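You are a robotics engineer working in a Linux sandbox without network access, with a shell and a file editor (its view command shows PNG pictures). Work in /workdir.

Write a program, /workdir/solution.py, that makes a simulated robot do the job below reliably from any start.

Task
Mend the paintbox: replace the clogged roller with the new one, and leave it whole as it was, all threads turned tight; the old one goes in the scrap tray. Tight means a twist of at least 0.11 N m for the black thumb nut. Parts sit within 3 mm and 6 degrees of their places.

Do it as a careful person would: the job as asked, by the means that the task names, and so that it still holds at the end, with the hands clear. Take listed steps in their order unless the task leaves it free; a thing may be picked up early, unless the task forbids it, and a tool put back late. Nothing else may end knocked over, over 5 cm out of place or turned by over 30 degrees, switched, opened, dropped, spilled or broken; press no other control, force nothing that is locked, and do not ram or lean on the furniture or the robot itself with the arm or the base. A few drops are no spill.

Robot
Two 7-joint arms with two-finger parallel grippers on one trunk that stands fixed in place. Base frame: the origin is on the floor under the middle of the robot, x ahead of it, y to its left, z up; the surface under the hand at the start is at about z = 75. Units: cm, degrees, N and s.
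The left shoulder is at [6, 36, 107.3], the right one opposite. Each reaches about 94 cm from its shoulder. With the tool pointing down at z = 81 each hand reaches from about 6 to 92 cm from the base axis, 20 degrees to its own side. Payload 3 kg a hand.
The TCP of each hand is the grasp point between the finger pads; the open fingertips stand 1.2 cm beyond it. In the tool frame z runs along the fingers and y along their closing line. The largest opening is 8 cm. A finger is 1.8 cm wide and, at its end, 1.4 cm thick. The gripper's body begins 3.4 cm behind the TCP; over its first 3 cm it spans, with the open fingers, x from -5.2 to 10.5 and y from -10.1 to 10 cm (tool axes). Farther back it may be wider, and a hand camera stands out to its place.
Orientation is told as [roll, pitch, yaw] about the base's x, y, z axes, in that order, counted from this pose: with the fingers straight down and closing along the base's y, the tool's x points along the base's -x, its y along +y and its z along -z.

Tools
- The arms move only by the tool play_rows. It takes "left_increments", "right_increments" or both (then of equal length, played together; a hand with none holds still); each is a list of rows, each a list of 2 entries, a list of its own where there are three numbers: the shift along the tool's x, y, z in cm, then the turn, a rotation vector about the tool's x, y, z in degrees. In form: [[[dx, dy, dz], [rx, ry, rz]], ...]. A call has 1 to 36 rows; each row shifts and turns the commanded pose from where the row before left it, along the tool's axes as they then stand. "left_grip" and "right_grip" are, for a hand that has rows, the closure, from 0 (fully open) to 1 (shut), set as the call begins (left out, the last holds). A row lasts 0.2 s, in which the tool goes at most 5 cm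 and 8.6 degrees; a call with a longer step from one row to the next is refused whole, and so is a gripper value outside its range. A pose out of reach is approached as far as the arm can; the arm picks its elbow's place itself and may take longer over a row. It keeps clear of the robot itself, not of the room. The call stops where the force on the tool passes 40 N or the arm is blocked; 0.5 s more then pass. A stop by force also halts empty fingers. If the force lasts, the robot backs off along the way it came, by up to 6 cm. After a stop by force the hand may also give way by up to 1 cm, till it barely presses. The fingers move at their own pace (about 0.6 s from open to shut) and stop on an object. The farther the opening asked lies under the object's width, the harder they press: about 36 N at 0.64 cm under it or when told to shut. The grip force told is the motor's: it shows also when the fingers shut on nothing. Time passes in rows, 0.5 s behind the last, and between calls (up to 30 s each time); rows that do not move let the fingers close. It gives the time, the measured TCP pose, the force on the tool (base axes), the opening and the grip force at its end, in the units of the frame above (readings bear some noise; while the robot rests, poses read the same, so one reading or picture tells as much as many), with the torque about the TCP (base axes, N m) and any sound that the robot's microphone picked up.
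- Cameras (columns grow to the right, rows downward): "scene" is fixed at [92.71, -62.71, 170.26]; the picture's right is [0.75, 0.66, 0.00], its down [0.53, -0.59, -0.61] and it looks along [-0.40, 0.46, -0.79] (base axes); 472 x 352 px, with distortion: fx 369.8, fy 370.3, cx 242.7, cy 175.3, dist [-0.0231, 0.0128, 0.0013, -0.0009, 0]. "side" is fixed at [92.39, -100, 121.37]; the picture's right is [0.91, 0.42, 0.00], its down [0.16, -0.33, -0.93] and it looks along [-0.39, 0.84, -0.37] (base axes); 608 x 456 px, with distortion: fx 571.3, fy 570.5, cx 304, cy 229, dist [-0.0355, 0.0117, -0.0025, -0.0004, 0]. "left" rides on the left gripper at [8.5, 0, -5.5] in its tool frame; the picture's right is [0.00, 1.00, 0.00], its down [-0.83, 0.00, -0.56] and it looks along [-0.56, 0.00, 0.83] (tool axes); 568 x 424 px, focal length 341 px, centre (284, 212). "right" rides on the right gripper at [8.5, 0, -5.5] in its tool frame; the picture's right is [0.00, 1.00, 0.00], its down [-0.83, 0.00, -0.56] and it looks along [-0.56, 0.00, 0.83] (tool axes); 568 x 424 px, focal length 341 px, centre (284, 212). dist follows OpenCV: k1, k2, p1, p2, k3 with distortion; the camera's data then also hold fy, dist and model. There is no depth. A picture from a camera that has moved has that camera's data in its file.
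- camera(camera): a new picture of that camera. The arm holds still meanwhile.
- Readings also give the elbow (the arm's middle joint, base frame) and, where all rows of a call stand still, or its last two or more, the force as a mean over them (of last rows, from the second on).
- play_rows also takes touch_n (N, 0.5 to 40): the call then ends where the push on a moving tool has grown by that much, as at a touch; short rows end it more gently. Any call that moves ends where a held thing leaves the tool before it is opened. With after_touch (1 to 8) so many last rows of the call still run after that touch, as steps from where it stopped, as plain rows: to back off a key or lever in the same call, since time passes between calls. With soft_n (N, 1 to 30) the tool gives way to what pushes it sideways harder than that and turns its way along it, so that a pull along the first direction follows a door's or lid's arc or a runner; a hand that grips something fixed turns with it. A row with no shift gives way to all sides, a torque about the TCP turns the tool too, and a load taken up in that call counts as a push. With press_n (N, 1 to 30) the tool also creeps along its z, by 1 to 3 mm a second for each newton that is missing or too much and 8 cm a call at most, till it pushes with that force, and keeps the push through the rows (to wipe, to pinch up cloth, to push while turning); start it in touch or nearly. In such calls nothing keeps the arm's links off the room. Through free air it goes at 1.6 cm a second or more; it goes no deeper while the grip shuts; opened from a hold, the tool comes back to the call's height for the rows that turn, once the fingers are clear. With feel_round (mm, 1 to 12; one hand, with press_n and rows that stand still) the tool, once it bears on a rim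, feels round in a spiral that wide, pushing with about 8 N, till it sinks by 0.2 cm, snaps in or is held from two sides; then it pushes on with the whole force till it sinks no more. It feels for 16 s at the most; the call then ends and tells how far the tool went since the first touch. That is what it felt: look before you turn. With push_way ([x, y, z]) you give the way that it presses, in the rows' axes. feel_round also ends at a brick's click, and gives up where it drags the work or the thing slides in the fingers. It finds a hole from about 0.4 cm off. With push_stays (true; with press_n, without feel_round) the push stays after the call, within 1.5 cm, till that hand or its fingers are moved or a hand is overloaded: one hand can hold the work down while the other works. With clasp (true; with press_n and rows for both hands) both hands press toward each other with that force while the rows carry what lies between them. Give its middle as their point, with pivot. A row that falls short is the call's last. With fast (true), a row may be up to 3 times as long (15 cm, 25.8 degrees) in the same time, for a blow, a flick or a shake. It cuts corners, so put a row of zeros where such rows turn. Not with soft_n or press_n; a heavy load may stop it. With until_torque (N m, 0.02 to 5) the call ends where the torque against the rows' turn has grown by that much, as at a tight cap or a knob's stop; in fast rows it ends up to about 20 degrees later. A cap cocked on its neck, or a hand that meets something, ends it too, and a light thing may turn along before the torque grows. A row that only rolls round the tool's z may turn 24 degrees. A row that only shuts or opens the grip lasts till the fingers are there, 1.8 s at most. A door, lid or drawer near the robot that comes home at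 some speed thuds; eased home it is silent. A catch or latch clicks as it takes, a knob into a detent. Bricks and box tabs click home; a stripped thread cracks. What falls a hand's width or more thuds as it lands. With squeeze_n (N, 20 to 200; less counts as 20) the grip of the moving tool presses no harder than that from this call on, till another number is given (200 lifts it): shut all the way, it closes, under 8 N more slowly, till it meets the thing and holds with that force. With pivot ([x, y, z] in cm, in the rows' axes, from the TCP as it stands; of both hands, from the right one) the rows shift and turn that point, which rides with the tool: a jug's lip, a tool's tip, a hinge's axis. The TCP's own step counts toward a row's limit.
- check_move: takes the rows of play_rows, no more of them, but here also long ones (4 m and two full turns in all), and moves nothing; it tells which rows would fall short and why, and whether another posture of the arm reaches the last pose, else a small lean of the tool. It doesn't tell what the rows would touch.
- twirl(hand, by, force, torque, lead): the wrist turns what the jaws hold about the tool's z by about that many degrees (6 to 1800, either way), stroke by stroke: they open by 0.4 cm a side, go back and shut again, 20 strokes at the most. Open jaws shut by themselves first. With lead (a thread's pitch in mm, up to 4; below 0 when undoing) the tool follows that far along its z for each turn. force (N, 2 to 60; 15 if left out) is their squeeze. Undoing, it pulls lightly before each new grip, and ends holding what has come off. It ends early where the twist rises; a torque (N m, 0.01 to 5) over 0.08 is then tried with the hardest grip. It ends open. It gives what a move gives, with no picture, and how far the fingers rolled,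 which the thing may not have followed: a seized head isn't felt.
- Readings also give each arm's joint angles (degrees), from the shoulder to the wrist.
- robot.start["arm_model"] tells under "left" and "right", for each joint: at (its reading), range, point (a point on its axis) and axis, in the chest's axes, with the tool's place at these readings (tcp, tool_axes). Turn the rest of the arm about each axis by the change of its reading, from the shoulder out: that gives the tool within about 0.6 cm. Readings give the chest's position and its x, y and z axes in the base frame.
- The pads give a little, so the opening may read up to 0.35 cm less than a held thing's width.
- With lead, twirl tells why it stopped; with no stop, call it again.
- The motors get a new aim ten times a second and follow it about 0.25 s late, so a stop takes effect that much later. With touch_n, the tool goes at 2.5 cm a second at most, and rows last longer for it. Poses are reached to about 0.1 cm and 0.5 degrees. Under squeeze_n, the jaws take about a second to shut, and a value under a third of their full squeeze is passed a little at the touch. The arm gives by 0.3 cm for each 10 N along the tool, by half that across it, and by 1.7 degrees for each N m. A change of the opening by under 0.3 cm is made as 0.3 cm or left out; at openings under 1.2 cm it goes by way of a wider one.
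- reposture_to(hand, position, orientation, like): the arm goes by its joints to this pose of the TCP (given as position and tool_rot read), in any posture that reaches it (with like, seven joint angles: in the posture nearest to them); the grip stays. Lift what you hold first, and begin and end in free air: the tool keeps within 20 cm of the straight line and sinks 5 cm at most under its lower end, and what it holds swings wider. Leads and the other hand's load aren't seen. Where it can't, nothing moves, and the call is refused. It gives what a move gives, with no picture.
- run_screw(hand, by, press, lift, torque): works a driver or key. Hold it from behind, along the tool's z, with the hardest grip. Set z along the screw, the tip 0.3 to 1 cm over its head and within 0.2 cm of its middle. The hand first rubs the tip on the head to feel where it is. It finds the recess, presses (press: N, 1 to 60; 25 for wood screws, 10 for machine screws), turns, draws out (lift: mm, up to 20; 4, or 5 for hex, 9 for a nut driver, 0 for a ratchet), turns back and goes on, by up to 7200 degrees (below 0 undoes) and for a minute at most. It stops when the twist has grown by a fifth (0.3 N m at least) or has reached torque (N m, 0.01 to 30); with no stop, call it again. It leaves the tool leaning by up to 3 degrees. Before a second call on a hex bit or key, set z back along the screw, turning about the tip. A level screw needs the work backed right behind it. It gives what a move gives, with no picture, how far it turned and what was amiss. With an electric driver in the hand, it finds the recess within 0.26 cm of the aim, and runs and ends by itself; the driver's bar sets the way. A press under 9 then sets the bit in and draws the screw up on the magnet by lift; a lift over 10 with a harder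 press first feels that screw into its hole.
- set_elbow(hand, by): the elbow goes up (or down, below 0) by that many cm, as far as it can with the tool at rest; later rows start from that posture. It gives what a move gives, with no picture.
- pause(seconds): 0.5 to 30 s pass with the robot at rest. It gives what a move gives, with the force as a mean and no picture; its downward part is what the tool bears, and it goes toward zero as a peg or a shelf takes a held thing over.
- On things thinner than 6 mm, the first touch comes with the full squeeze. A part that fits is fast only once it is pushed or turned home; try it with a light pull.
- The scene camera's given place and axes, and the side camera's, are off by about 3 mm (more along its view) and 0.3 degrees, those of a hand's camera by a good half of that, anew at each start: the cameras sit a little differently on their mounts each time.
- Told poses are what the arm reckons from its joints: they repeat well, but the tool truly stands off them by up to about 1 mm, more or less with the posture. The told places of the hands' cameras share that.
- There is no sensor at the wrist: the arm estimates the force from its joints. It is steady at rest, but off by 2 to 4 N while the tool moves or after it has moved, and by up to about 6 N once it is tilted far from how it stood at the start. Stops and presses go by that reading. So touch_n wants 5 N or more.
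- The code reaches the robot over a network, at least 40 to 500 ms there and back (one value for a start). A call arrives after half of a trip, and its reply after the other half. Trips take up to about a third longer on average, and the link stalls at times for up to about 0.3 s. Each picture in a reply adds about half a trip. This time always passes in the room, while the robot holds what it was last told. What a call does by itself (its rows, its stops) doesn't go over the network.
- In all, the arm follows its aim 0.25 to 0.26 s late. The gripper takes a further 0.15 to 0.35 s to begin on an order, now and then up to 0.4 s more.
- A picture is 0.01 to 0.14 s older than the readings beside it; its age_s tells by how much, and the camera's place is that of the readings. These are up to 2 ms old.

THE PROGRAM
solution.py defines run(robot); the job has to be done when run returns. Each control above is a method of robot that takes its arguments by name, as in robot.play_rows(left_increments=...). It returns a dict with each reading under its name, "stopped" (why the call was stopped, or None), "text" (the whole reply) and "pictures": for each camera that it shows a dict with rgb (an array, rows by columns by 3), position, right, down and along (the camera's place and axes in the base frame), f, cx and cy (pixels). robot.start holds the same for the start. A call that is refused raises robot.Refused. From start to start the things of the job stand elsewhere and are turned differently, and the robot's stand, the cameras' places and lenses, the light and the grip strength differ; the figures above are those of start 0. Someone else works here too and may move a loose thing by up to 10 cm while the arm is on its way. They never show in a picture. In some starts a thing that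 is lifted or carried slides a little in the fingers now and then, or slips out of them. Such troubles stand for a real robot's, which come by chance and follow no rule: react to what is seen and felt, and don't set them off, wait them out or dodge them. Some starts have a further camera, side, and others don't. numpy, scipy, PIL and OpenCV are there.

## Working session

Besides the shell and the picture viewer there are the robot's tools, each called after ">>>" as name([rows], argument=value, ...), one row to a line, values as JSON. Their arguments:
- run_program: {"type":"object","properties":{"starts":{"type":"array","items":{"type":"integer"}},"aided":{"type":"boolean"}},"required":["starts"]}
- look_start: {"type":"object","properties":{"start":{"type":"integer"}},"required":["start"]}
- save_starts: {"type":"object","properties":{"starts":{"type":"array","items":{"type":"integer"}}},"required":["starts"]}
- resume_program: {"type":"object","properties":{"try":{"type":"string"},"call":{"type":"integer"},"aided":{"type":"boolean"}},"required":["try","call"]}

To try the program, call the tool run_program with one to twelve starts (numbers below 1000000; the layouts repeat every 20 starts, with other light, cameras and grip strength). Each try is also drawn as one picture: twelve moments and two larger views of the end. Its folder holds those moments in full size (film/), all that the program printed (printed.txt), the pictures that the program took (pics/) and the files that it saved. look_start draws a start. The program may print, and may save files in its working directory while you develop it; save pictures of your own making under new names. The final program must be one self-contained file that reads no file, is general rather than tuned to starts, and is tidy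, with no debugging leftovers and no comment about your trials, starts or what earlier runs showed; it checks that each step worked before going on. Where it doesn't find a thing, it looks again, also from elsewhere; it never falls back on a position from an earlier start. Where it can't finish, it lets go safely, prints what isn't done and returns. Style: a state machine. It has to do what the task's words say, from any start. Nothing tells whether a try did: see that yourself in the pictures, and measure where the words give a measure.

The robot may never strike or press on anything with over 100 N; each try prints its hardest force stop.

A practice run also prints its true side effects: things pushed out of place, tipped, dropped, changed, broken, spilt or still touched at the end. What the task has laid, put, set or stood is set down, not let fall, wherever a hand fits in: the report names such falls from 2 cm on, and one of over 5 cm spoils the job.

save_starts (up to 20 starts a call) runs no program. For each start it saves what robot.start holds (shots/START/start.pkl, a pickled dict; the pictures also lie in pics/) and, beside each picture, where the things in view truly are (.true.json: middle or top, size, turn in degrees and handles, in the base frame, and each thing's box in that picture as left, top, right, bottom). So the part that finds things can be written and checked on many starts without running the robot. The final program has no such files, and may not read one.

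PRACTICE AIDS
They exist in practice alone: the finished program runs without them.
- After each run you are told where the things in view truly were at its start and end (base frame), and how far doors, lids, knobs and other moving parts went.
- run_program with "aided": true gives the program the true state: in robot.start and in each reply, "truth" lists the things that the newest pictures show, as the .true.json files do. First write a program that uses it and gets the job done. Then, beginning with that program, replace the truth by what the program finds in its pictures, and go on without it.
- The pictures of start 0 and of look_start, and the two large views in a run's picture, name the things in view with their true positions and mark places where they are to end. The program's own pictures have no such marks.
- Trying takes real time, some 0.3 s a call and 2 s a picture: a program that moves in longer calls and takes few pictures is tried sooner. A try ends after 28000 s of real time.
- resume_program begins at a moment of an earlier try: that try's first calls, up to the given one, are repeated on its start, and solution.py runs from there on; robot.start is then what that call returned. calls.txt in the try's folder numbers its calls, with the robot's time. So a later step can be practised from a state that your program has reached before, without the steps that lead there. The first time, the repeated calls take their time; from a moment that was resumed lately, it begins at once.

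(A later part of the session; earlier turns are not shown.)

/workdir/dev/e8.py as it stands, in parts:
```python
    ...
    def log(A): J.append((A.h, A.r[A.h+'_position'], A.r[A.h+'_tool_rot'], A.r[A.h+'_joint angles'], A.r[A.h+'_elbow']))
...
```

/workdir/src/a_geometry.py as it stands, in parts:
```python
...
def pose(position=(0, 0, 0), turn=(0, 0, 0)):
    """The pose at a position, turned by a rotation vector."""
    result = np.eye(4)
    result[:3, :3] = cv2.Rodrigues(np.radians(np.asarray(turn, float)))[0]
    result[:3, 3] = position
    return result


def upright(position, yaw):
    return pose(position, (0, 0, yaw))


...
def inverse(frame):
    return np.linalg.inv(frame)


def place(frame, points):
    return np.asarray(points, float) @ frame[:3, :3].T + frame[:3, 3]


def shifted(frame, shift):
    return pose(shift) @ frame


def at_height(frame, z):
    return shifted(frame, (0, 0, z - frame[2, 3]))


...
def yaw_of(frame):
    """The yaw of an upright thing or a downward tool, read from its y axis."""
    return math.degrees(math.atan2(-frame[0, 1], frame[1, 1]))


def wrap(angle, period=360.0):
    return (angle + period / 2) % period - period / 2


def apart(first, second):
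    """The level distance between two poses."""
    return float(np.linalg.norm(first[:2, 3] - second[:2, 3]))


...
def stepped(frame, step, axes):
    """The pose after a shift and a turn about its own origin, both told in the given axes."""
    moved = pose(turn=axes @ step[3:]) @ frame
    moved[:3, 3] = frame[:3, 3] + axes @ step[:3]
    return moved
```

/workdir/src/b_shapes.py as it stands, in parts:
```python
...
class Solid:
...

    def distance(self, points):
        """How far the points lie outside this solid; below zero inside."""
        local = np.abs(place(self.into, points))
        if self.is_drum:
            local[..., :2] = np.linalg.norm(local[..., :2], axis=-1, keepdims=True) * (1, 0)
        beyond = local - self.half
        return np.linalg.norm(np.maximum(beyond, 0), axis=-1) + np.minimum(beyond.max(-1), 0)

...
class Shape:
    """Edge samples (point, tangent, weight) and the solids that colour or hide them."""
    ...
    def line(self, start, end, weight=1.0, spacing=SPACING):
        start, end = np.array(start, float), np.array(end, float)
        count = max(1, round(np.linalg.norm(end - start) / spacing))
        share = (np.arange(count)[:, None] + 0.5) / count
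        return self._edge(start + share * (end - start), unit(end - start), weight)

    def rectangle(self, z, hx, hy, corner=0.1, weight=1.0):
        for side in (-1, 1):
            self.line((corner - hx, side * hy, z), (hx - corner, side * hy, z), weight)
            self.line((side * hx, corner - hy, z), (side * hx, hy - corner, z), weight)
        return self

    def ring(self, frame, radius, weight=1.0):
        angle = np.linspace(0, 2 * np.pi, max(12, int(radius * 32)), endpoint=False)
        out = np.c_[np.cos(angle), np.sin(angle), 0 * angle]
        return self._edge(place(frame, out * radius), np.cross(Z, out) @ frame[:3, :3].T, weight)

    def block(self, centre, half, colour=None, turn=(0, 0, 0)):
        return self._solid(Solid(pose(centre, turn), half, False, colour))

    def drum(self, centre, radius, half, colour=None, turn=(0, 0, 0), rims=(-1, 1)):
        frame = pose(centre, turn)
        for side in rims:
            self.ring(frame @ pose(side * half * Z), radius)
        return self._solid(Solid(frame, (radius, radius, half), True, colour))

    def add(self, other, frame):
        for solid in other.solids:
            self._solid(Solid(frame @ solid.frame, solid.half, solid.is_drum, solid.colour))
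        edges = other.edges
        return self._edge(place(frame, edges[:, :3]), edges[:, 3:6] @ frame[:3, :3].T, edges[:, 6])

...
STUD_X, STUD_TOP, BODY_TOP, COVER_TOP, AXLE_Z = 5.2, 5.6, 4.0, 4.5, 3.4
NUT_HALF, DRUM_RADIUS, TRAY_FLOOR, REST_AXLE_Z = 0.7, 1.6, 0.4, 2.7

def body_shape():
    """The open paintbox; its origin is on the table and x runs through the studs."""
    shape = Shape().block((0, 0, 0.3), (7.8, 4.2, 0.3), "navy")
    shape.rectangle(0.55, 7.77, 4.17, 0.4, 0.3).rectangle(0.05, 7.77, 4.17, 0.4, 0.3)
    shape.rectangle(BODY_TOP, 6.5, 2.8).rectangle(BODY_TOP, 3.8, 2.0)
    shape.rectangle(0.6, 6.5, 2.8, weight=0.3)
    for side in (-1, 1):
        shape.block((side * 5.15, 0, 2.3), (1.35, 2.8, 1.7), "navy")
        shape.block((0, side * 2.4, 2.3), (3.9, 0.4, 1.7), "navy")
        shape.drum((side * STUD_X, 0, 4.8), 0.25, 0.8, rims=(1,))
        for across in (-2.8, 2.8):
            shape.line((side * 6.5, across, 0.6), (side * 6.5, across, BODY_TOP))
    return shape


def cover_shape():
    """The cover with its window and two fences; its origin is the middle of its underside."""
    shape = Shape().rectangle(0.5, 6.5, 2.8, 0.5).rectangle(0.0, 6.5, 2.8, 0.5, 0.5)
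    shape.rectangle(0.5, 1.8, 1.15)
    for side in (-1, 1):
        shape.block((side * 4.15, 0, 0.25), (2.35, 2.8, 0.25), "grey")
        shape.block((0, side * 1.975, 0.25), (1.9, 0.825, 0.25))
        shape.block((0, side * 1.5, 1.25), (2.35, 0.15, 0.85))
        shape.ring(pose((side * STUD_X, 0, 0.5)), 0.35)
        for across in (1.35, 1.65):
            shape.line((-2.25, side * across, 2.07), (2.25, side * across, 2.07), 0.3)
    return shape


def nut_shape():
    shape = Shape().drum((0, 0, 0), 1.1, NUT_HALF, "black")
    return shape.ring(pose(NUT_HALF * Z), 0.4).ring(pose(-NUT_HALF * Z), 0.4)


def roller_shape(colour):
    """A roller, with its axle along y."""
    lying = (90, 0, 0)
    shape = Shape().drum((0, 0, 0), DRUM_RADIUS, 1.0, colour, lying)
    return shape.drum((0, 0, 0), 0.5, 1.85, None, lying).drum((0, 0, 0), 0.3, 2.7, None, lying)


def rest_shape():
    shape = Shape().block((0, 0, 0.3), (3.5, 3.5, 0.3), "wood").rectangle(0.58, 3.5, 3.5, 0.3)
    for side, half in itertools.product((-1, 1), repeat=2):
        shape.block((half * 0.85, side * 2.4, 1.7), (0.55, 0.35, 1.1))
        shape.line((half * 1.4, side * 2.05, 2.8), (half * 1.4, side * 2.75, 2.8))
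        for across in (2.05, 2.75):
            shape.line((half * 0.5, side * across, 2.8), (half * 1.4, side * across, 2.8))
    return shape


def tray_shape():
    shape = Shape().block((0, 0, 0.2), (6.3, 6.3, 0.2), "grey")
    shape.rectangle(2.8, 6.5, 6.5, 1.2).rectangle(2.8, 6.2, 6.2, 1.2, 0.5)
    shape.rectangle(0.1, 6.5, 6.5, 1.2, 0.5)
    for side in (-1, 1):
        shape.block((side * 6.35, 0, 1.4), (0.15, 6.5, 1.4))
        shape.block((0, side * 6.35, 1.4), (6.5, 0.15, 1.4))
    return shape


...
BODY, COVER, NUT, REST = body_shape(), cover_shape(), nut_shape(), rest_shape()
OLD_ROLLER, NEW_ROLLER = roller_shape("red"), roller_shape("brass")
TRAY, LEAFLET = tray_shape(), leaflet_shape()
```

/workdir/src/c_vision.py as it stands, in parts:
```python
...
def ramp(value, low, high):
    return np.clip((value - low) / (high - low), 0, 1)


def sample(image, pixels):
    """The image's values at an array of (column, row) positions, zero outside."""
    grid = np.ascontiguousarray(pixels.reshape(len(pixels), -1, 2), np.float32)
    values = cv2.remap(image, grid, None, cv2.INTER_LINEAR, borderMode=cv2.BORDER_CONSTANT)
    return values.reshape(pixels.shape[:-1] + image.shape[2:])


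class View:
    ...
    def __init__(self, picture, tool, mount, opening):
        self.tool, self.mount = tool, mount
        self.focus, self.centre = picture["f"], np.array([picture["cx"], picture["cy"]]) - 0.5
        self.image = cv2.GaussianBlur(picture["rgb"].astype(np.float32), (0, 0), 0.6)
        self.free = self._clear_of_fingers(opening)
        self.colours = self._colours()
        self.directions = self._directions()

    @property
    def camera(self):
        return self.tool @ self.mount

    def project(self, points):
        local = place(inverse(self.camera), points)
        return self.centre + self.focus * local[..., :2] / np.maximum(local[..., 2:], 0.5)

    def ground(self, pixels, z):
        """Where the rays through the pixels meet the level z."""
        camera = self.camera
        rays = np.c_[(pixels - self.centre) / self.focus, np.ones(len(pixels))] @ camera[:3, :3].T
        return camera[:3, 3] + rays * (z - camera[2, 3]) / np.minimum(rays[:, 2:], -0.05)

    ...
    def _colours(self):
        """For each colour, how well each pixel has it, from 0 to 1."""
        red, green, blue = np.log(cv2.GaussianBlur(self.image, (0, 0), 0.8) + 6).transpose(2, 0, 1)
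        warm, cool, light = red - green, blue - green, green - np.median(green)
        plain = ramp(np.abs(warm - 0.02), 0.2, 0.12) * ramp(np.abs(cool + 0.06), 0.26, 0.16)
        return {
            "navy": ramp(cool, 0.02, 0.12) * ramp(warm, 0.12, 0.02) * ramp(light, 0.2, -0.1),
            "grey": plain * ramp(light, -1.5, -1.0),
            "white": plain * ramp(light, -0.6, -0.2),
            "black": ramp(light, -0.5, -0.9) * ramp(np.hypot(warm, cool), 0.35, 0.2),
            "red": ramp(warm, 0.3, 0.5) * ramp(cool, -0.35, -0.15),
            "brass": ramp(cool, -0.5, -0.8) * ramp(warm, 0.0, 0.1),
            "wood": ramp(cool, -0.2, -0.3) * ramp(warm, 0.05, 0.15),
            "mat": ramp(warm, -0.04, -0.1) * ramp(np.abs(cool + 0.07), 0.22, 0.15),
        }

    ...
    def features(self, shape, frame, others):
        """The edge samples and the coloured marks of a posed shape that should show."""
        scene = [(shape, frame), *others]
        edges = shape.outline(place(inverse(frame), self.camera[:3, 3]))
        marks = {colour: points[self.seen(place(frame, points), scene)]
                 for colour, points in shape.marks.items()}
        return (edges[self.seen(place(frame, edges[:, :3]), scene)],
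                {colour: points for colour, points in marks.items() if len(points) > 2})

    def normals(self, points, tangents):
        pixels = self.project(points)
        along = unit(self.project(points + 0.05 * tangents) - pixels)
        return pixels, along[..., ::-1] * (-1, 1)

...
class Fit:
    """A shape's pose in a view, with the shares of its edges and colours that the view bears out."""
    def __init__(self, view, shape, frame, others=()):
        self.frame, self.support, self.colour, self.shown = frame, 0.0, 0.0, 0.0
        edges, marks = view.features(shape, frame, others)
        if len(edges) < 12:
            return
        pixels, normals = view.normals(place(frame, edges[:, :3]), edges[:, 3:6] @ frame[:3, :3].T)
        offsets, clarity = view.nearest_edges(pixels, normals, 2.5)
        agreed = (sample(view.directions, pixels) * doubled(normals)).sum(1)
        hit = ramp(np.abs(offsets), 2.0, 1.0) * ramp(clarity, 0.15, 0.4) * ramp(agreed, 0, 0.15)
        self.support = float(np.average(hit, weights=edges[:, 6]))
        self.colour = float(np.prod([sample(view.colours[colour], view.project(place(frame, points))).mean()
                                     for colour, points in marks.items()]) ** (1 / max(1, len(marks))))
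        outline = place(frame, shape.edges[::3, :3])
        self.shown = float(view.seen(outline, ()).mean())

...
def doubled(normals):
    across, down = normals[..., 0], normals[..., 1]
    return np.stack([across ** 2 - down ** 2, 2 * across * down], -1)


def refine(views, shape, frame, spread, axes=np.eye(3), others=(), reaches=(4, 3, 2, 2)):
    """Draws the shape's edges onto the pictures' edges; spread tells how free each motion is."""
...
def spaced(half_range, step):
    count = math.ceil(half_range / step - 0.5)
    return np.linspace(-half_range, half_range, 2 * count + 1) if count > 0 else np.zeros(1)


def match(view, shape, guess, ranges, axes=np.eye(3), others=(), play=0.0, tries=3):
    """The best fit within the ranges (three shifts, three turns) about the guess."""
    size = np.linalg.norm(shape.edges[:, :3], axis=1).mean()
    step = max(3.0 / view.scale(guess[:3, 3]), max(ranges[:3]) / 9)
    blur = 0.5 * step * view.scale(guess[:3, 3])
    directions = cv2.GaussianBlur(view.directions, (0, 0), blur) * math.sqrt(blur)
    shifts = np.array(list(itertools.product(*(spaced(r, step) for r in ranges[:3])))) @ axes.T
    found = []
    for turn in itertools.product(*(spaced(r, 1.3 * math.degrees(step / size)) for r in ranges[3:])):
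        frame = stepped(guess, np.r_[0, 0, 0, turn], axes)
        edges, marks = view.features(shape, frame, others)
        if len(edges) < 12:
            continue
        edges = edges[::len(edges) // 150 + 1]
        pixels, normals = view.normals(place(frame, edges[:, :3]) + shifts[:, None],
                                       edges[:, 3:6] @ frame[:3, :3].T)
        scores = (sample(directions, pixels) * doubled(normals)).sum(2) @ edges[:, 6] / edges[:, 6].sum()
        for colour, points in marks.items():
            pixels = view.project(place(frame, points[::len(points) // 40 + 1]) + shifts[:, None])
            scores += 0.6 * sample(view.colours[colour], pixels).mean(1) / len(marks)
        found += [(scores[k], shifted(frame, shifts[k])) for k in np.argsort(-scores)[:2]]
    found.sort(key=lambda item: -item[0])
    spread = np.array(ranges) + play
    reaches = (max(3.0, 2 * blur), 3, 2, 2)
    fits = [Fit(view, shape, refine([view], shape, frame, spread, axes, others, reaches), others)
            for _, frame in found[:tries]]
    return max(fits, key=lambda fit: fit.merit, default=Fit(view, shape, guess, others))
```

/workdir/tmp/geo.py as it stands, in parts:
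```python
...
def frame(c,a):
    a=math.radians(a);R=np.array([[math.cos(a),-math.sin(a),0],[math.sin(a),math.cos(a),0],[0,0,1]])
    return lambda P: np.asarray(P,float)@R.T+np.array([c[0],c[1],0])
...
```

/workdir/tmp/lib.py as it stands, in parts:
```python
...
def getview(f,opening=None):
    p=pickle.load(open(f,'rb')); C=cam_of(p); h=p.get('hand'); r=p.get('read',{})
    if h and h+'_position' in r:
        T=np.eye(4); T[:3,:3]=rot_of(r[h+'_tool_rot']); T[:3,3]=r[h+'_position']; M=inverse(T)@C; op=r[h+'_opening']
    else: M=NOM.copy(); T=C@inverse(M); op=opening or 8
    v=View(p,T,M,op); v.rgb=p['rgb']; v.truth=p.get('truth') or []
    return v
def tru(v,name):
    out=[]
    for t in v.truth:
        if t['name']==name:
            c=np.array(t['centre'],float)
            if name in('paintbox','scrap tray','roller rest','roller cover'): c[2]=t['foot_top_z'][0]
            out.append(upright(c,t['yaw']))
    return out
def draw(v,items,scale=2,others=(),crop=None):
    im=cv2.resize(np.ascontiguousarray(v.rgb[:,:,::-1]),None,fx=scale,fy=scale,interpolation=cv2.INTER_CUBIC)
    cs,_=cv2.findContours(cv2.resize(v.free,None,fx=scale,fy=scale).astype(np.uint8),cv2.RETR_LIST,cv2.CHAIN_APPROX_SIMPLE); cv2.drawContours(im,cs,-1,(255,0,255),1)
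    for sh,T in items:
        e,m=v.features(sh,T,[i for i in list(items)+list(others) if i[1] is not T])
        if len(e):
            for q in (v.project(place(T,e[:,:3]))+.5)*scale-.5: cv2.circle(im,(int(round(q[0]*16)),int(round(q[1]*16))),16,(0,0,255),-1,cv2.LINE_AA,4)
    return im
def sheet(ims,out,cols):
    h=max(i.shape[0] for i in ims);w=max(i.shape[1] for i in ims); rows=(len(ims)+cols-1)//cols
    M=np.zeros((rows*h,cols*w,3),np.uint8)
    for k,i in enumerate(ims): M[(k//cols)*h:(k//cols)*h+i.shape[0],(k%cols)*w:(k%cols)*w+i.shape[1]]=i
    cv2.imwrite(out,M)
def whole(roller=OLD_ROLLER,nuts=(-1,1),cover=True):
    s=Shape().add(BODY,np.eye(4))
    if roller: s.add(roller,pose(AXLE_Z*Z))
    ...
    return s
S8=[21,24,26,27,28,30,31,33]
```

```bash
cd /workdir && python3 - <<'E'
import re
f='src/b_shapes.py'; s=open(f).read()
a=s.index('def body_shape'); b=s.index('def rest_shape')
s=s[:a]+'''def body_shape():
    """The open paintbox; its origin is on the table and x runs through the studs."""
    shape = Shape().block((0, 0, 0.4), (7.7, 4.1, 0.39), "navy").rectangle(0.45, 7.8, 4.2, 0.5, 0.3)
    shape.rectangle(BODY_TOP, 6.48, 2.79).rectangle(BODY_TOP, 3.8, 1.99)
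    shape.rectangle(0.8, 6.46, 2.78, weight=0.3)
    for side in (-1, 1):
        shape.block((side * 5.13, 0, 2.4), (1.33, 2.78, 1.6), "navy")
        shape.block((0, side * 2.39, 2.4), (3.9, 0.39, 1.6), "navy")
        shape.drum((side * STUD_X, 0, 4.78), 0.28, 0.78, rims=(1,))
        for across in (-2.78, 2.78):
            shape.line((side * 6.45, across, 0.9), (side * 6.45, across, 3.9), 0.5)
    return shape


def cover_shape():
    """The cover with its window and two fences; its origin is the middle of its underside."""
    shape = Shape().rectangle(0.5, 6.5, 2.8, 0.5).rectangle(0.0, 6.5, 2.8, 0.5, 0.5)
    shape.rectangle(0.5, 1.82, 1.18)
    for side in (-1, 1):
        shape.block((side * 4.16, 0, 0.25), (2.34, 2.8, 0.25), "grey")
        shape.block((0, side * 1.99, 0.25), (1.9, 0.81, 0.25))
        shape.block((0, side * 1.485, 1.25), (2.35, 0.15, 0.81))
        shape.ring(pose((side * STUD_X, 0, 0.5)), 0.355)
        for across in (1.335, 1.635):
            shape.line((-2.25, side * across, 2.06), (2.25, side * across, 2.06), 0.3)
    return shape


def nut_shape():
    shape = Shape().drum((0, 0, 0), 1.09, 0.65, "black")
    return shape.ring(pose(0.65 * Z), 0.415, 0.5).ring(pose(-0.65 * Z), 0.415, 0.5)


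def roller_shape(colour, coat):
    """A roller, with its axle along y."""
    lying = (90, 0, 0)
    shape = Shape().drum((0, 0, 0), DRUM_RADIUS + coat, 1.0 + coat / 2, colour, lying)
    return shape.drum((0, 0, 0), 0.5, 1.83, None, lying).drum((0, 0, 0), 0.3, 2.7, None, lying)


'''+s[b:]
s=s.replace('roller_shape("red"), roller_shape("brass")','roller_shape("red", 0.05), roller_shape("brass", 0.0)')
open(f,'w').write(s)
E
cat > tmp/t3.py <<'E'
exec(open('tmp/lib.py').read())
W=whole(); RN=Shape().add(REST,np.eye(4)).add(NEW_ROLLER,pose(REST_AXLE_Z*Z))
from collections import defaultdict
D=defaultdict(list); ims=[]
def acc(v,sh,T,tag):
    e,m=v.features(sh,T,())
    L=np.log(cv2.GaussianBlur(v.image,(0,0),.8)+6); med=np.median(L[...,1])
    for c,p in m.items():
        q=sample(L,v.project(place(T,p))); D[tag+c].append(np.c_[q[:,0]-q[:,1],q[:,2]-q[:,1],q[:,1]-med,sample(v.colours[c],v.project(place(T,p)))])
    D[tag+'medianchroma'].append(np.array([[np.median(L[...,0]-L[...,1]),np.median(L[...,2]-L[...,1]),med,0]]))
for s in S8:
    for n in ('left_s0','right_s0','box0','box1','new0','new1','tray0'):
        v=getview(f'runs/010_start{s}/{n}.pkl'); tag='far ' if '_s' in n else 'near '
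        for name,sh,rg in(('paintbox',W,0),('new roller',RN,0),('scrap tray',TRAY,0)):
            T=tru(v,name)
            if not T: continue
            T=at_height(T[0],75); f=match(v,sh,T,(.6,.6,0,0,0,2),play=np.array([0,0,.2,0,0,0]))
            if f.shown>.7:
                acc(v,sh,f.frame,tag+name[:4]+' '); D[tag+name[:4]+' fit'].append(np.array([[f.support,f.colour,np.linalg.norm(f.frame[:3,3]-T[:3,3]),wrap(yaw_of(f.frame)-yaw_of(T))]]))
                if s in(21,24) and (n,name) in(('new1','new roller'),('tray0','scrap tray')): ims.append(draw(v,[(sh,f.frame)],1.7))
for k in sorted(D):
    a=np.vstack(D[k]); print('%-24s'%k,len(D[k]),' | '.join(' '.join('%5.2f'%x for x in np.percentile(a[:,j],[5,50,95])) for j in range(4)),' min mean %.2f'%min(x[:,3].mean() for x in D[k]))
sheet(ims,'tmp/a.png',2)
E
python3 tmp/t3.py
```

```text
far new  brass           14  0.12  0.25  0.41 | -1.04 -0.69 -0.28 | -1.09 -0.34  0.28 |  0.00  0.64  1.00  min mean 0.26
far new  fit             14  0.71  0.77  0.83 |  0.43  0.62  0.76 |  0.17  0.38  0.71 | -0.74  0.03  0.40  min mean -0.99
far new  medianchroma    14 -0.10  0.01  0.07 | -0.12 -0.07 -0.03 |  4.86  5.00  5.17 |  0.00  0.00  0.00  min mean 0.00
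far new  wood            14 -0.02  0.19  0.28 | -0.44 -0.32 -0.10 | -0.76 -0.18  0.17 |  0.00  1.00  1.00  min mean 0.57
far pain black           16 -0.02  0.03  0.10 | -0.10 -0.05  0.01 | -1.39 -0.74  0.10 |  0.00  0.56  1.00  min mean 0.10
far pain fit             16  0.87  0.90  0.93 |  0.03  0.55  0.74 |  0.11  0.34  0.49 | -0.35  0.00  0.22  min mean -0.38
far pain grey            16 -0.04  0.02  0.09 | -0.09 -0.04  0.01 | -0.51  0.05  0.60 |  1.00  1.00  1.00  min mean 0.98
far pain medianchroma    16 -0.10  0.01  0.06 | -0.11 -0.08 -0.03 |  4.85  4.99  5.16 |  0.00  0.00  0.00  min mean 0.00
far pain navy            16 -0.21 -0.07  0.03 | -0.09  0.00  0.13 | -1.18 -0.79  0.12 |  0.00  0.00  1.00  min mean 0.00
far pain red             16  0.07  0.55  0.79 | -0.16 -0.09 -0.01 | -1.87 -0.97 -0.16 |  0.00  0.94  1.00  min mean 0.37
far scra fit             3  0.77  0.79  0.83 |  1.00  1.00  1.00 |  0.50  0.56  0.73 |  0.13  0.23  0.41  min mean 0.12
far scra grey            3 -0.03  0.01  0.08 | -0.08 -0.05 -0.01 | -0.62 -0.36 -0.15 |  1.00  1.00  1.00  min mean 1.00
far scra medianchroma    3 -0.13 -0.04  0.03 | -0.10 -0.09 -0.05 |  4.84  4.86  5.05 |  0.00  0.00  0.00  min mean 0.00
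near new  brass          22  0.14  0.28  0.46 | -1.33 -0.86 -0.38 | -1.13 -0.45  0.06 |  0.00  1.00  1.00  min mean 0.37
near new  fit            22  0.75  0.86  0.89 |  0.59  0.79  0.84 |  0.14  0.35  0.68 | -0.50 -0.03  0.61  min mean -0.68
near new  medianchroma   22 -0.08 -0.04  0.02 | -0.10 -0.06 -0.01 |  4.76  5.04  5.21 |  0.00  0.00  0.00  min mean 0.00
near new  wood           22  0.02  0.20  0.26 | -0.45 -0.34 -0.20 | -0.98 -0.23  0.12 |  0.00  1.00  1.00  min mean 0.61
near pain black          20 -0.03  0.05  0.11 | -0.15 -0.07  0.01 | -1.82 -1.12 -0.36 |  0.00  1.00  1.00  min mean 0.62
near pain fit            20  0.87  0.93  0.94 |  0.44  0.72  0.85 |  0.10  0.31  0.41 | -0.33  0.04  0.31  min mean -0.38
near pain grey           20 -0.14  0.03  0.08 | -0.12 -0.07  0.00 | -0.60 -0.06  0.49 |  0.50  1.00  1.00  min mean 0.88
near pain medianchroma   20 -0.17 -0.06  0.01 | -0.10 -0.06 -0.02 |  4.76  4.96  5.13 |  0.00  0.00  0.00  min mean 0.00
near pain navy           20 -0.24 -0.15  0.04 | -0.19  0.05  0.15 | -1.57 -0.96 -0.40 |  0.00  0.34  1.00  min mean 0.03
near pain red            20  0.36  0.71  0.86 | -0.20 -0.11 -0.04 | -2.13 -1.29 -0.67 |  0.30  1.00  1.00  min mean 0.65
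near scra fit            9  0.69  0.77  0.82 |  1.00  1.00  1.00 |  0.20  0.28  0.38 | -0.99  0.33  0.97  min mean -1.51
near scra grey           9 -0.04  0.01  0.06 | -0.08 -0.04  0.02 | -0.65 -0.14  0.02 |  1.00  1.00  1.00  min mean 1.00
near scra medianchroma   9 -0.16 -0.11 -0.08 | -0.09 -0.06 -0.02 |  4.79  4.93  4.98 |  0.00  0.00  0.00  min mean 0.00
```

View /workdir/tmp/a.png

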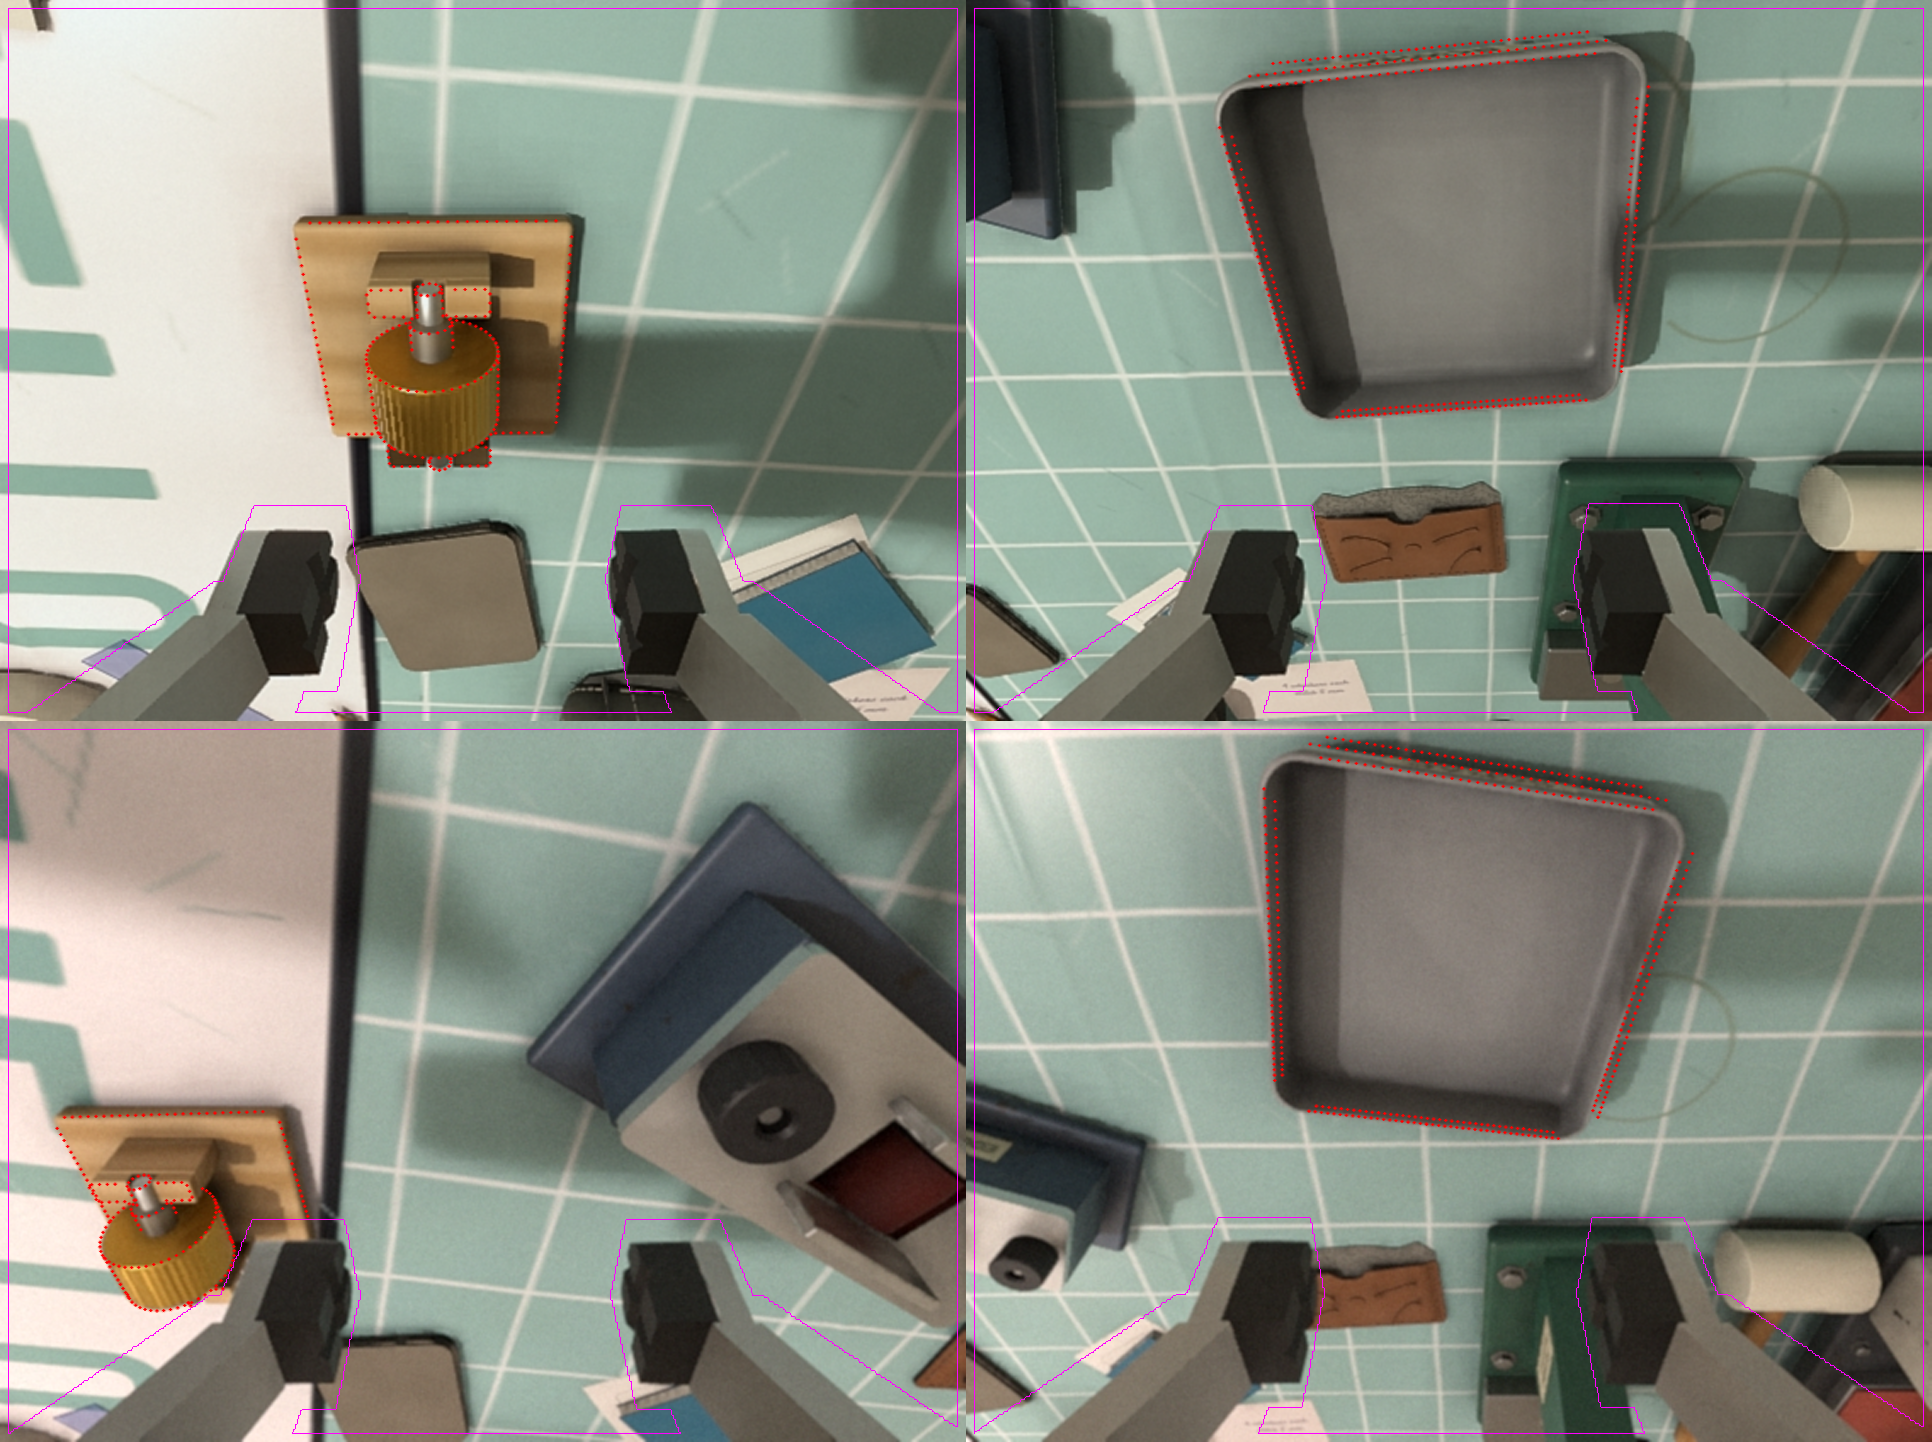

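```bash
cd /workdir && python3 - <<'E'
f='src/b_shapes.py'; s=open(f).read()
s=s.replace('''    shape.rectangle(2.8, 6.5, 6.5, 1.2).rectangle(2.8, 6.2, 6.2, 1.2, 0.5)
    shape.rectangle(0.1, 6.5, 6.5, 1.2, 0.5)
''','''    shape.rectangle(2.7, 6.5, 6.5, 1.2).rectangle(2.7, 6.2, 6.2, 1.2, 0.5)
''')
s=s.replace('''    def distance(self, points):
        return np.min(''','''    @property
    def size(self):
        return float(np.linalg.norm(self.edges[:, :2], axis=1).mean())

    def distance(self, points):
        return np.min(''')
open(f,'w').write(s)
f='src/c_vision.py'; s=open(f).read()
s=s.replace('"navy": ramp(cool, 0.02, 0.12) * ramp(warm, 0.12, 0.02) * ramp(light, 0.2, -0.1)','"navy": ramp(cool, -0.16, -0.04) * ramp(warm, 0.12, 0.02) * ramp(light, -0.1, -0.5)')
s=s.replace('ramp(light, -0.5, -0.9) * ramp(np.hypot','ramp(light, -0.3, -0.8) * ramp(np.hypot')
s=s.replace('ramp(cool, -0.5, -0.8) * ramp(warm, 0.0, 0.1)','ramp(cool, -0.45, -0.7) * ramp(warm, 0.0, 0.1)')
s=s.replace('''        self.colour = float(np.prod([sample(view.colours[colour], view.project(place(frame, points))).mean()
                                     for colour, points in marks.items()]) ** (1 / max(1, len(marks))))
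''','''        self.colour = float(view.colouring(marks, frame, np.zeros((1, 3)))[0])
''')
s=s.replace('''    def normals(self, points''','''    def colouring(self, marks, frame, shifts):
        """For each shift of a pose, the share of its marks that show their colour."""
        shares = [sample(self.colours[colour], self.project(place(frame, points) + shifts[:, None]))
                  .mean(1) for colour, points in marks.items()]
        return np.mean(shares or [np.zeros(len(shifts))], axis=0)

    def normals(self, points''')
s=s.replace('''        marks = {colour: points[self.seen(place(frame, points), scene)]
                 for colour, points in shape.marks.items()}
        return (edges[self.seen(place(frame, edges[:, :3]), scene)],
                {colour: points for colour, points in marks.items() if len(points) > 2})
''','''        groups = [edges, *shape.marks.values()]
        seen = self.seen(place(frame, np.vstack([group[:, :3] for group in groups])), scene)
        seen = np.split(seen, np.cumsum([len(group) for group in groups[:-1]]))
        return edges[seen[0]], {colour: points[shows][::shows.sum() // 40 + 1] for (colour, points), shows
                                in zip(shape.marks.items(), seen[1:]) if shows.sum() > 2}
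''')
a=s.index('def match(')
s=s[:a]+'''def scan(view, shape, guess, ranges, axes, others):
    """The best (score, pose) pairs of a grid within the ranges (three shifts, three turns)."""
    scale = view.scale(guess[:3, 3])
    step = max(2.5 / scale, min(max(ranges[:3]) / 8, shape.size / 5))
    blur = 0.5 * step * scale
    directions = cv2.GaussianBlur(view.directions, (0, 0), blur) * math.sqrt(blur)
    shifts = np.array(list(itertools.product(*(spaced(r, step) for r in ranges[:3])))) @ axes.T
    turn_step = math.degrees(1.2 * step / shape.size)
    found = []
    for turn in itertools.product(*(spaced(r, turn_step) for r in ranges[3:])):
        frame = stepped(guess, np.r_[0, 0, 0, turn], axes)
        edges, marks = view.features(shape, frame, others)
        if len(edges) >= 12:
            edges = edges[::len(edges) // 150 + 1]
            pixels, normals = view.normals(place(frame, edges[:, :3]) + shifts[:, None],
                                           edges[:, 3:6] @ frame[:3, :3].T)
            scores = (sample(directions, pixels) * doubled(normals)).sum(2) @ edges[:, 6]
            scores = scores / max(edges[:, 6].sum(), 30) + 0.6 * view.colouring(marks, frame, shifts)
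            found += [(scores[k], shifted(frame, shifts[k])) for k in np.argsort(-scores)[:2]]
    return sorted(found, key=lambda item: -item[0]), blur


def match(view, shape, guess, ranges, axes=np.eye(3), others=(), play=0.0):
    """The best fit within the ranges about the guess; play frees further motions a little."""
    found, blur = scan(view, shape, guess, ranges, axes, others)
    spread, reaches = np.array(ranges) + play, (max(3.0, 2 * blur), 3, 2, 2)
    fits = [Fit(view, shape, refine([view], shape, frame, spread, axes, others, reaches), others)
            for _, frame in found[:3]]
    return max(fits or [Fit(view, shape, guess, others)], key=lambda fit: fit.merit)


def find(view, shape, resting, yaw_range, others=()):
    """Searches all of the table that is in view for a shape that rests like the given pose."""
    tile = max(10.0, 2.5 * shape.size)
    found = []
    for x, y in itertools.product(np.arange(22, 90, tile), np.arange(-75, 62, tile)):
        guess = shifted(resting, (x - resting[0, 3], y - resting[1, 3], 0))
        spots = guess[:3, 3] + np.array(list(itertools.product(*[spaced(tile / 2, 0.7)] * 2, [1])))
        pixels = view.project(spots)
        if all(sample(view.colours[colour] * view.free, pixels).max() < 0.5 for colour in shape.key):
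            continue
        found += scan(view, shape, guess, (tile / 2, tile / 2, 0, 0, 0, yaw_range), np.eye(3), others)[0][:1]
    found.sort(key=lambda item: -item[0])
    near = (max(1.0, shape.size / 5),) * 2 + (0, 0, 0, min(yaw_range, 12))
    fits = [match(view, shape, frame, near, others=others) for _, frame in found[:6]]
    return sorted(fits, key=lambda fit: -fit.merit)

'''
open(f,'w').write(s)
E
cat > tmp/t4.py <<'E'
exec(open('tmp/lib.py').read())
W=whole(); RN=Shape().add(REST,np.eye(4)).add(NEW_ROLLER,pose(REST_AXLE_Z*Z))
W.key=['navy']; RN.key=NEW_ROLLER.key=['brass']; TRAY.key=['grey']; LEAFLET.key=['white']
ims=[]
for s in S8:
    for n in ('left_s0','right_s0'):
        v=getview(f'runs/010_start{s}/{n}.pkl'); items=[]; out='%d %s'%(s,n[0])
        for name,sh,z,yr in(('leaflet',LEAFLET,75,20),('paintbox',W,75,90),('new roller',RN,75,90),('new roller',NEW_ROLLER,77.7,90),('scrap tray',TRAY,75,45)):
            if n[0]=='l' and name=='leaflet': continue
            t0=time.time(); F=find(v,sh,pose((0,0,z)),yr); T=tru(v,name)
            if not F: out+=' | none'; continue
            f=F[0]; g=[x for x in F if apart(x.frame,f.frame)>2]
            out+=' | %s e%.1f m%.2f/%.2f %.0fs'%(name[:4],apart(f.frame,T[0]) if T else -1,f.merit,g[0].merit if g else 0,time.time()-t0)
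            if sh is not NEW_ROLLER: items.append((sh,f.frame))
        print(out)
        if n[0]=='r': ims.append(draw(v,items,1.1))
sheet(ims,'tmp/a.png',3)
E
python3 tmp/t4.py
```

```text
21 l | pain e0.3 m0.64/0.24 5s | new  e0.4 m0.63/0.18 1s | new  e0.4 m0.51/0.11 1s | scra e-1.0 m0.76/0.54 1s
21 r | leaf e20.9 m0.62/0.47 0s | pain e0.6 m0.88/0.32 5s | new  e0.6 m0.73/0.14 1s | new  e0.6 m0.63/0.29 1s | scra e64.0 m0.59/0.53 1s
24 l | pain e0.2 m0.73/0.30 5s | none | none | scra e0.2 m0.83/0.74 1s
24 r | leaf e-1.0 m0.58/0.41 0s | pain e0.1 m0.85/0.29 7s | new  e0.2 m0.71/0.00 0s | new  e0.2 m0.60/0.00 0s | scra e-1.0 m0.84/0.67 1s
26 l | pain e0.3 m0.82/0.31 7s | new  e0.3 m0.68/0.00 1s | new  e0.3 m0.67/0.00 0s | scra e-1.0 m0.87/0.58 1s
26 r | leaf e20.0 m0.65/0.50 0s | pain e0.2 m0.85/0.16 8s | new  e0.3 m0.51/0.10 1s | new  e0.5 m0.32/0.19 1s | scra e-1.0 m0.69/0.65 1s
27 l | pain e0.4 m0.80/0.32 5s | new  e0.5 m0.71/0.00 0s | new  e0.5 m0.64/0.25 0s | scra e-1.0 m0.87/0.78 1s
27 r | leaf e7.4 m0.60/0.37 0s | pain e0.4 m0.85/0.39 7s | new  e0.4 m0.67/0.21 1s | new  e0.4 m0.64/0.27 1s | scra e-1.0 m0.77/0.55 1s
28 l | pain e0.5 m0.66/0.29 6s | new  e0.5 m0.56/0.00 0s | new  e0.6 m0.41/0.00 0s | scra e-1.0 m0.85/0.73 1s
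28 r | leaf e-1.0 m0.50/0.46 0s | pain e0.3 m0.79/0.34 8s | new  e0.3 m0.65/0.00 0s | new  e0.3 m0.59/0.00 0s | scra e-1.0 m0.92/0.75 1s
30 l | pain e0.1 m0.77/0.47 7s | new  e0.2 m0.54/0.08 0s | new  e0.2 m0.38/0.00 0s | scra e-1.0 m0.61/0.56 1s
30 r | leaf e-1.0 m0.63/0.48 0s | pain e0.2 m0.81/0.30 7s | new  e0.2 m0.65/0.12 1s | new  e0.1 m0.52/0.29 0s | scra e-1.0 m0.87/0.64 1s
31 l | pain e0.1 m0.63/0.31 5s | new  e0.1 m0.72/0.44 0s | new  e0.1 m0.61/0.00 0s | scra e-1.0 m0.84/0.78 1s
31 r | leaf e-1.0 m0.49/0.47 0s | pain e0.3 m0.84/0.13 8s | new  e0.4 m0.70/0.15 1s | new  e0.4 m0.63/0.10 0s | scra e0.3 m0.91/0.74 1s
33 l | pain e0.3 m0.73/0.45 7s | new  e0.5 m0.54/0.00 0s | new  e0.5 m0.48/0.00 0s | scra e37.5 m0.80/0.76 1s
33 r | leaf e-1.0 m0.46/0.43 0s | pain e0.3 m0.82/0.15 8s | new  e0.4 m0.63/0.13 1s | new  e0.4 m0.51/0.21 0s | scra e-1.0 m0.82/0.74 1s
```

View /workdir/tmp/a.png

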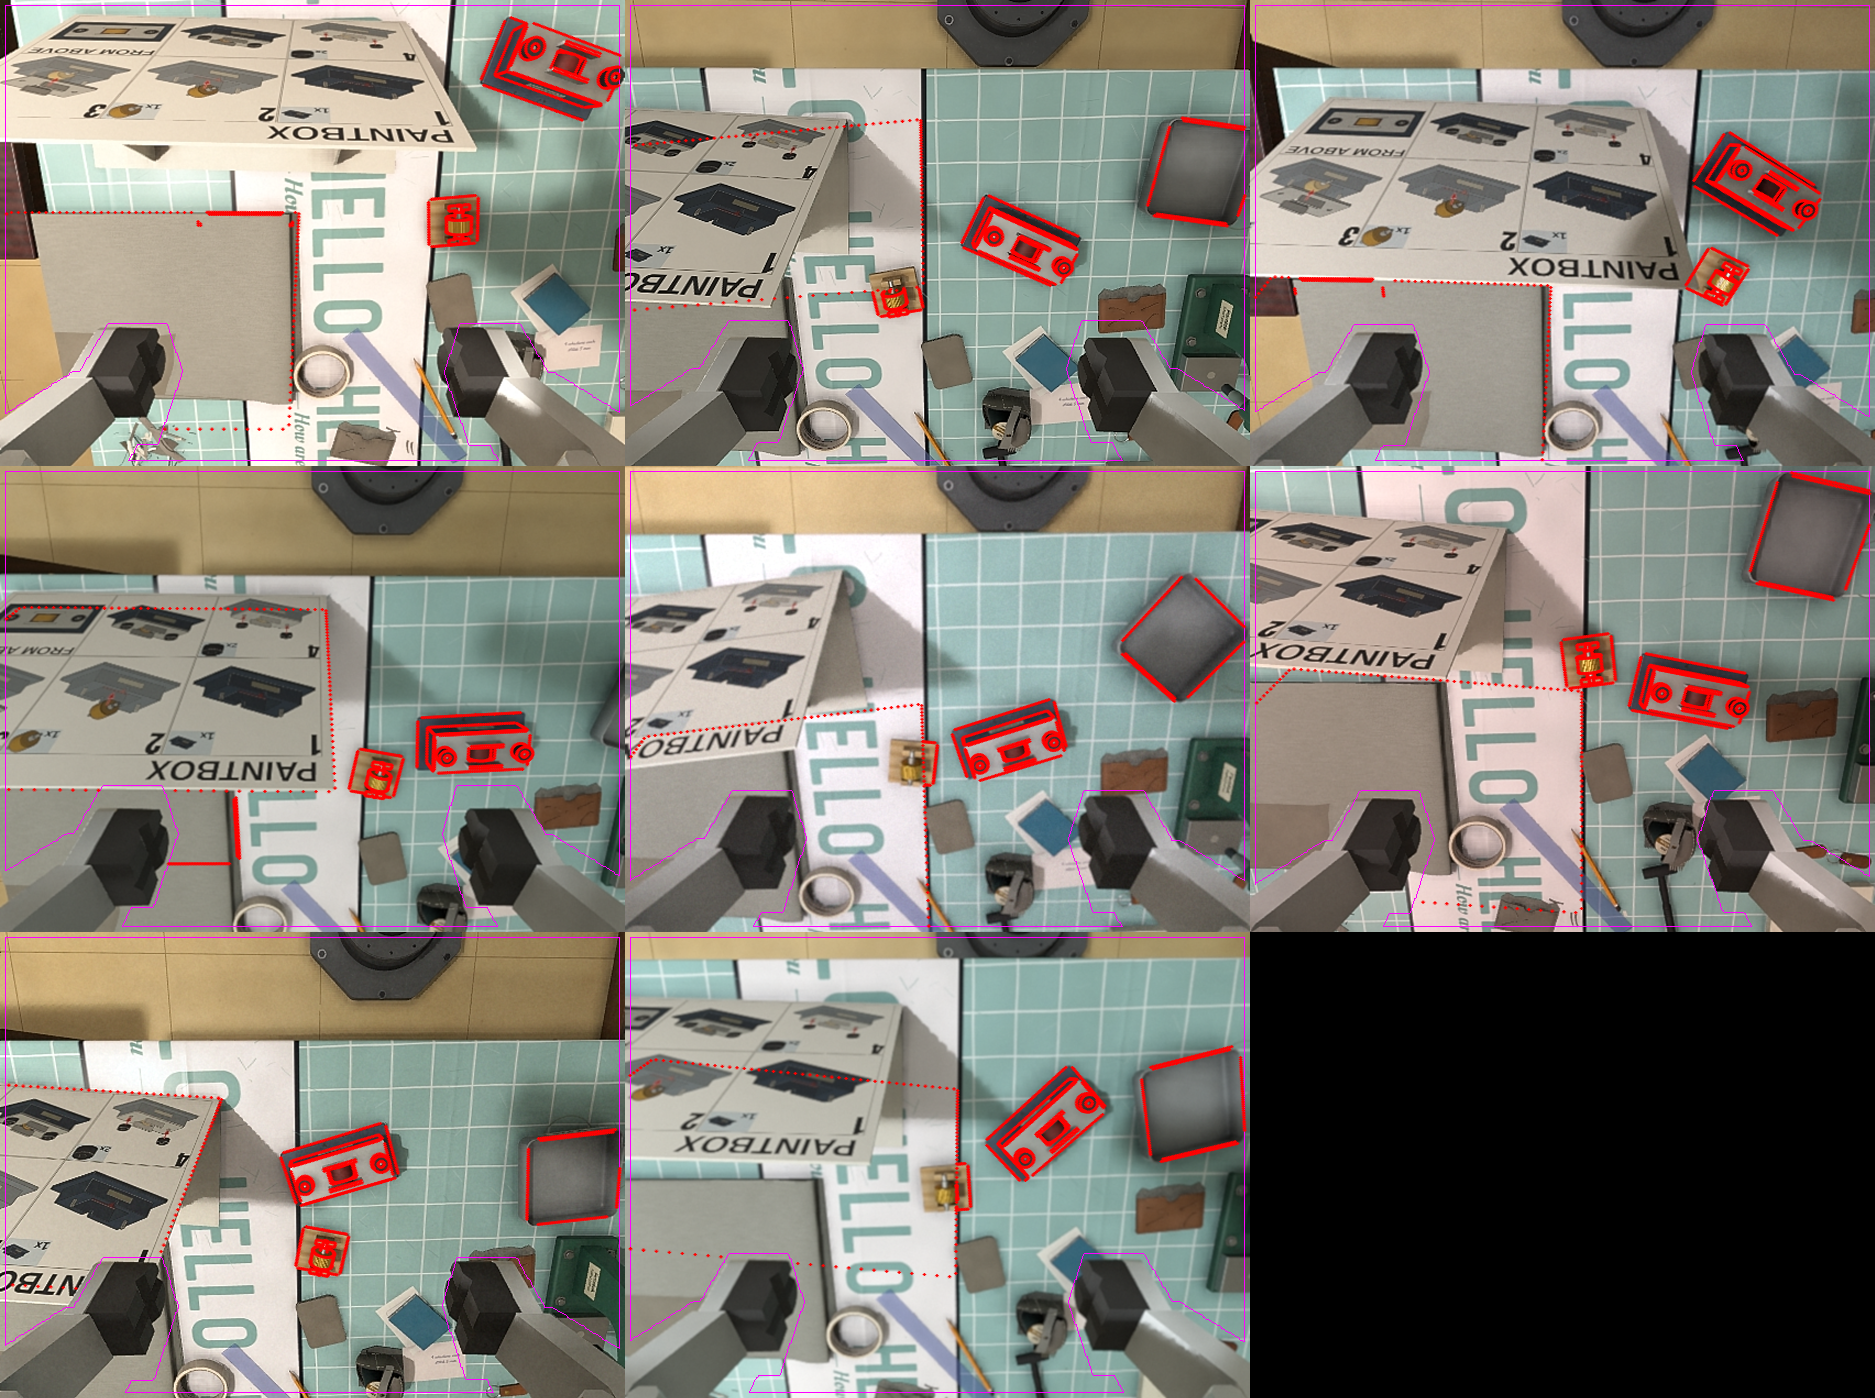

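```bash
cd /workdir && cat > tmp/t5.py <<'E'
exec(open('tmp/lib.py').read())
ims=[]
for s in (26,27):
    v=getview(f'runs/010_start{s}/right_s0.pkl'); t=[t for t in v.truth if t['name']=='leaflet'][0]
    T=upright([*t['centre'][:2],75],t['yaw']+90)@pose((-9.65,0,0))
    f=match(v,LEAFLET,T,(1,1,0,0,0,2)); print(inverse(T)@f.frame[:,3],f.support)
    Sx=f.frame@pose(turn=(0,27,0)); k=20
    ys,zs=np.meshgrid(np.arange(23,-23,-1/k),np.arange(32,-2,-1/k))
    im=sample(v.rgb,v.project(place(Sx,np.dstack([0*ys,ys,zs]))))[:,:,::-1].copy()
    for y in range(-20,21,5):
        for z in range(0,31,5): cv2.drawMarker(im,((23-y)*k,(32-z)*k),(0,0,255),cv2.MARKER_CROSS,7,1)
    ims.append(im)
    g=im.mean(2); 
    for nm,pr,c0,sg in(('y',np.median(g[(32-25)*k:(32-2)*k],0),23,-1),('z',np.median(g[:,4*k:30*k],1),32,-1)):
        d=cv2.GaussianBlur(pr[:,None],(1,0),0,sigmaY=10)[:,0]-pr
        print(nm,[(round(c0-i/k,2),round(d[i])) for i in range(3,len(d)-3) if d[i]>6 and d[i]==d[i-3:i+4].max()])
sheet(ims,'tmp/a.png',2)
E
python3 tmp/t5.py
```

```text
[ 8.71862858e-01  9.22845863e-01 -7.96141819e-08  1.00000000e+00] 0.5342743334737915
y [(21.25, 12), (20.0, 16), (18.9, 6), (15.8, 7), (10.0, 30), (5.95, 16), (2.65, 13), (2.3, 12), (0.0, 8), (-1.9, 6), (-3.35, 8), (-3.6, 10), (-9.1, 14), (-9.45, 13), (-13.8, 7), (-14.8, 8), (-19.6, 61), (-21.1, 23), (-21.55, 25)]
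z [(30.7, 22), (26.45, 7), (20.1, 15), (15.7, 21), (5.0, 25), (0.0, 13)]
[9.18871145e-02 1.76518128e-01 7.04246332e-08 1.00000000e+00] 0.7457325874407471
y [(21.2, 7), (20.1, 14), (16.15, 16), (15.0, 8), (12.95, 6), (10.65, 15), (6.75, 10), (3.25, 9), (1.0, 7), (0.0, 7), (-0.25, 8), (-2.35, 8), (-8.2, 16), (-9.1, 6), (-12.25, 9), (-15.05, 19)]
z [(28.4, 10), (22.1, 20), (18.15, 20), (15.2, 10), (5.0, 8), (4.35, 16)]
```

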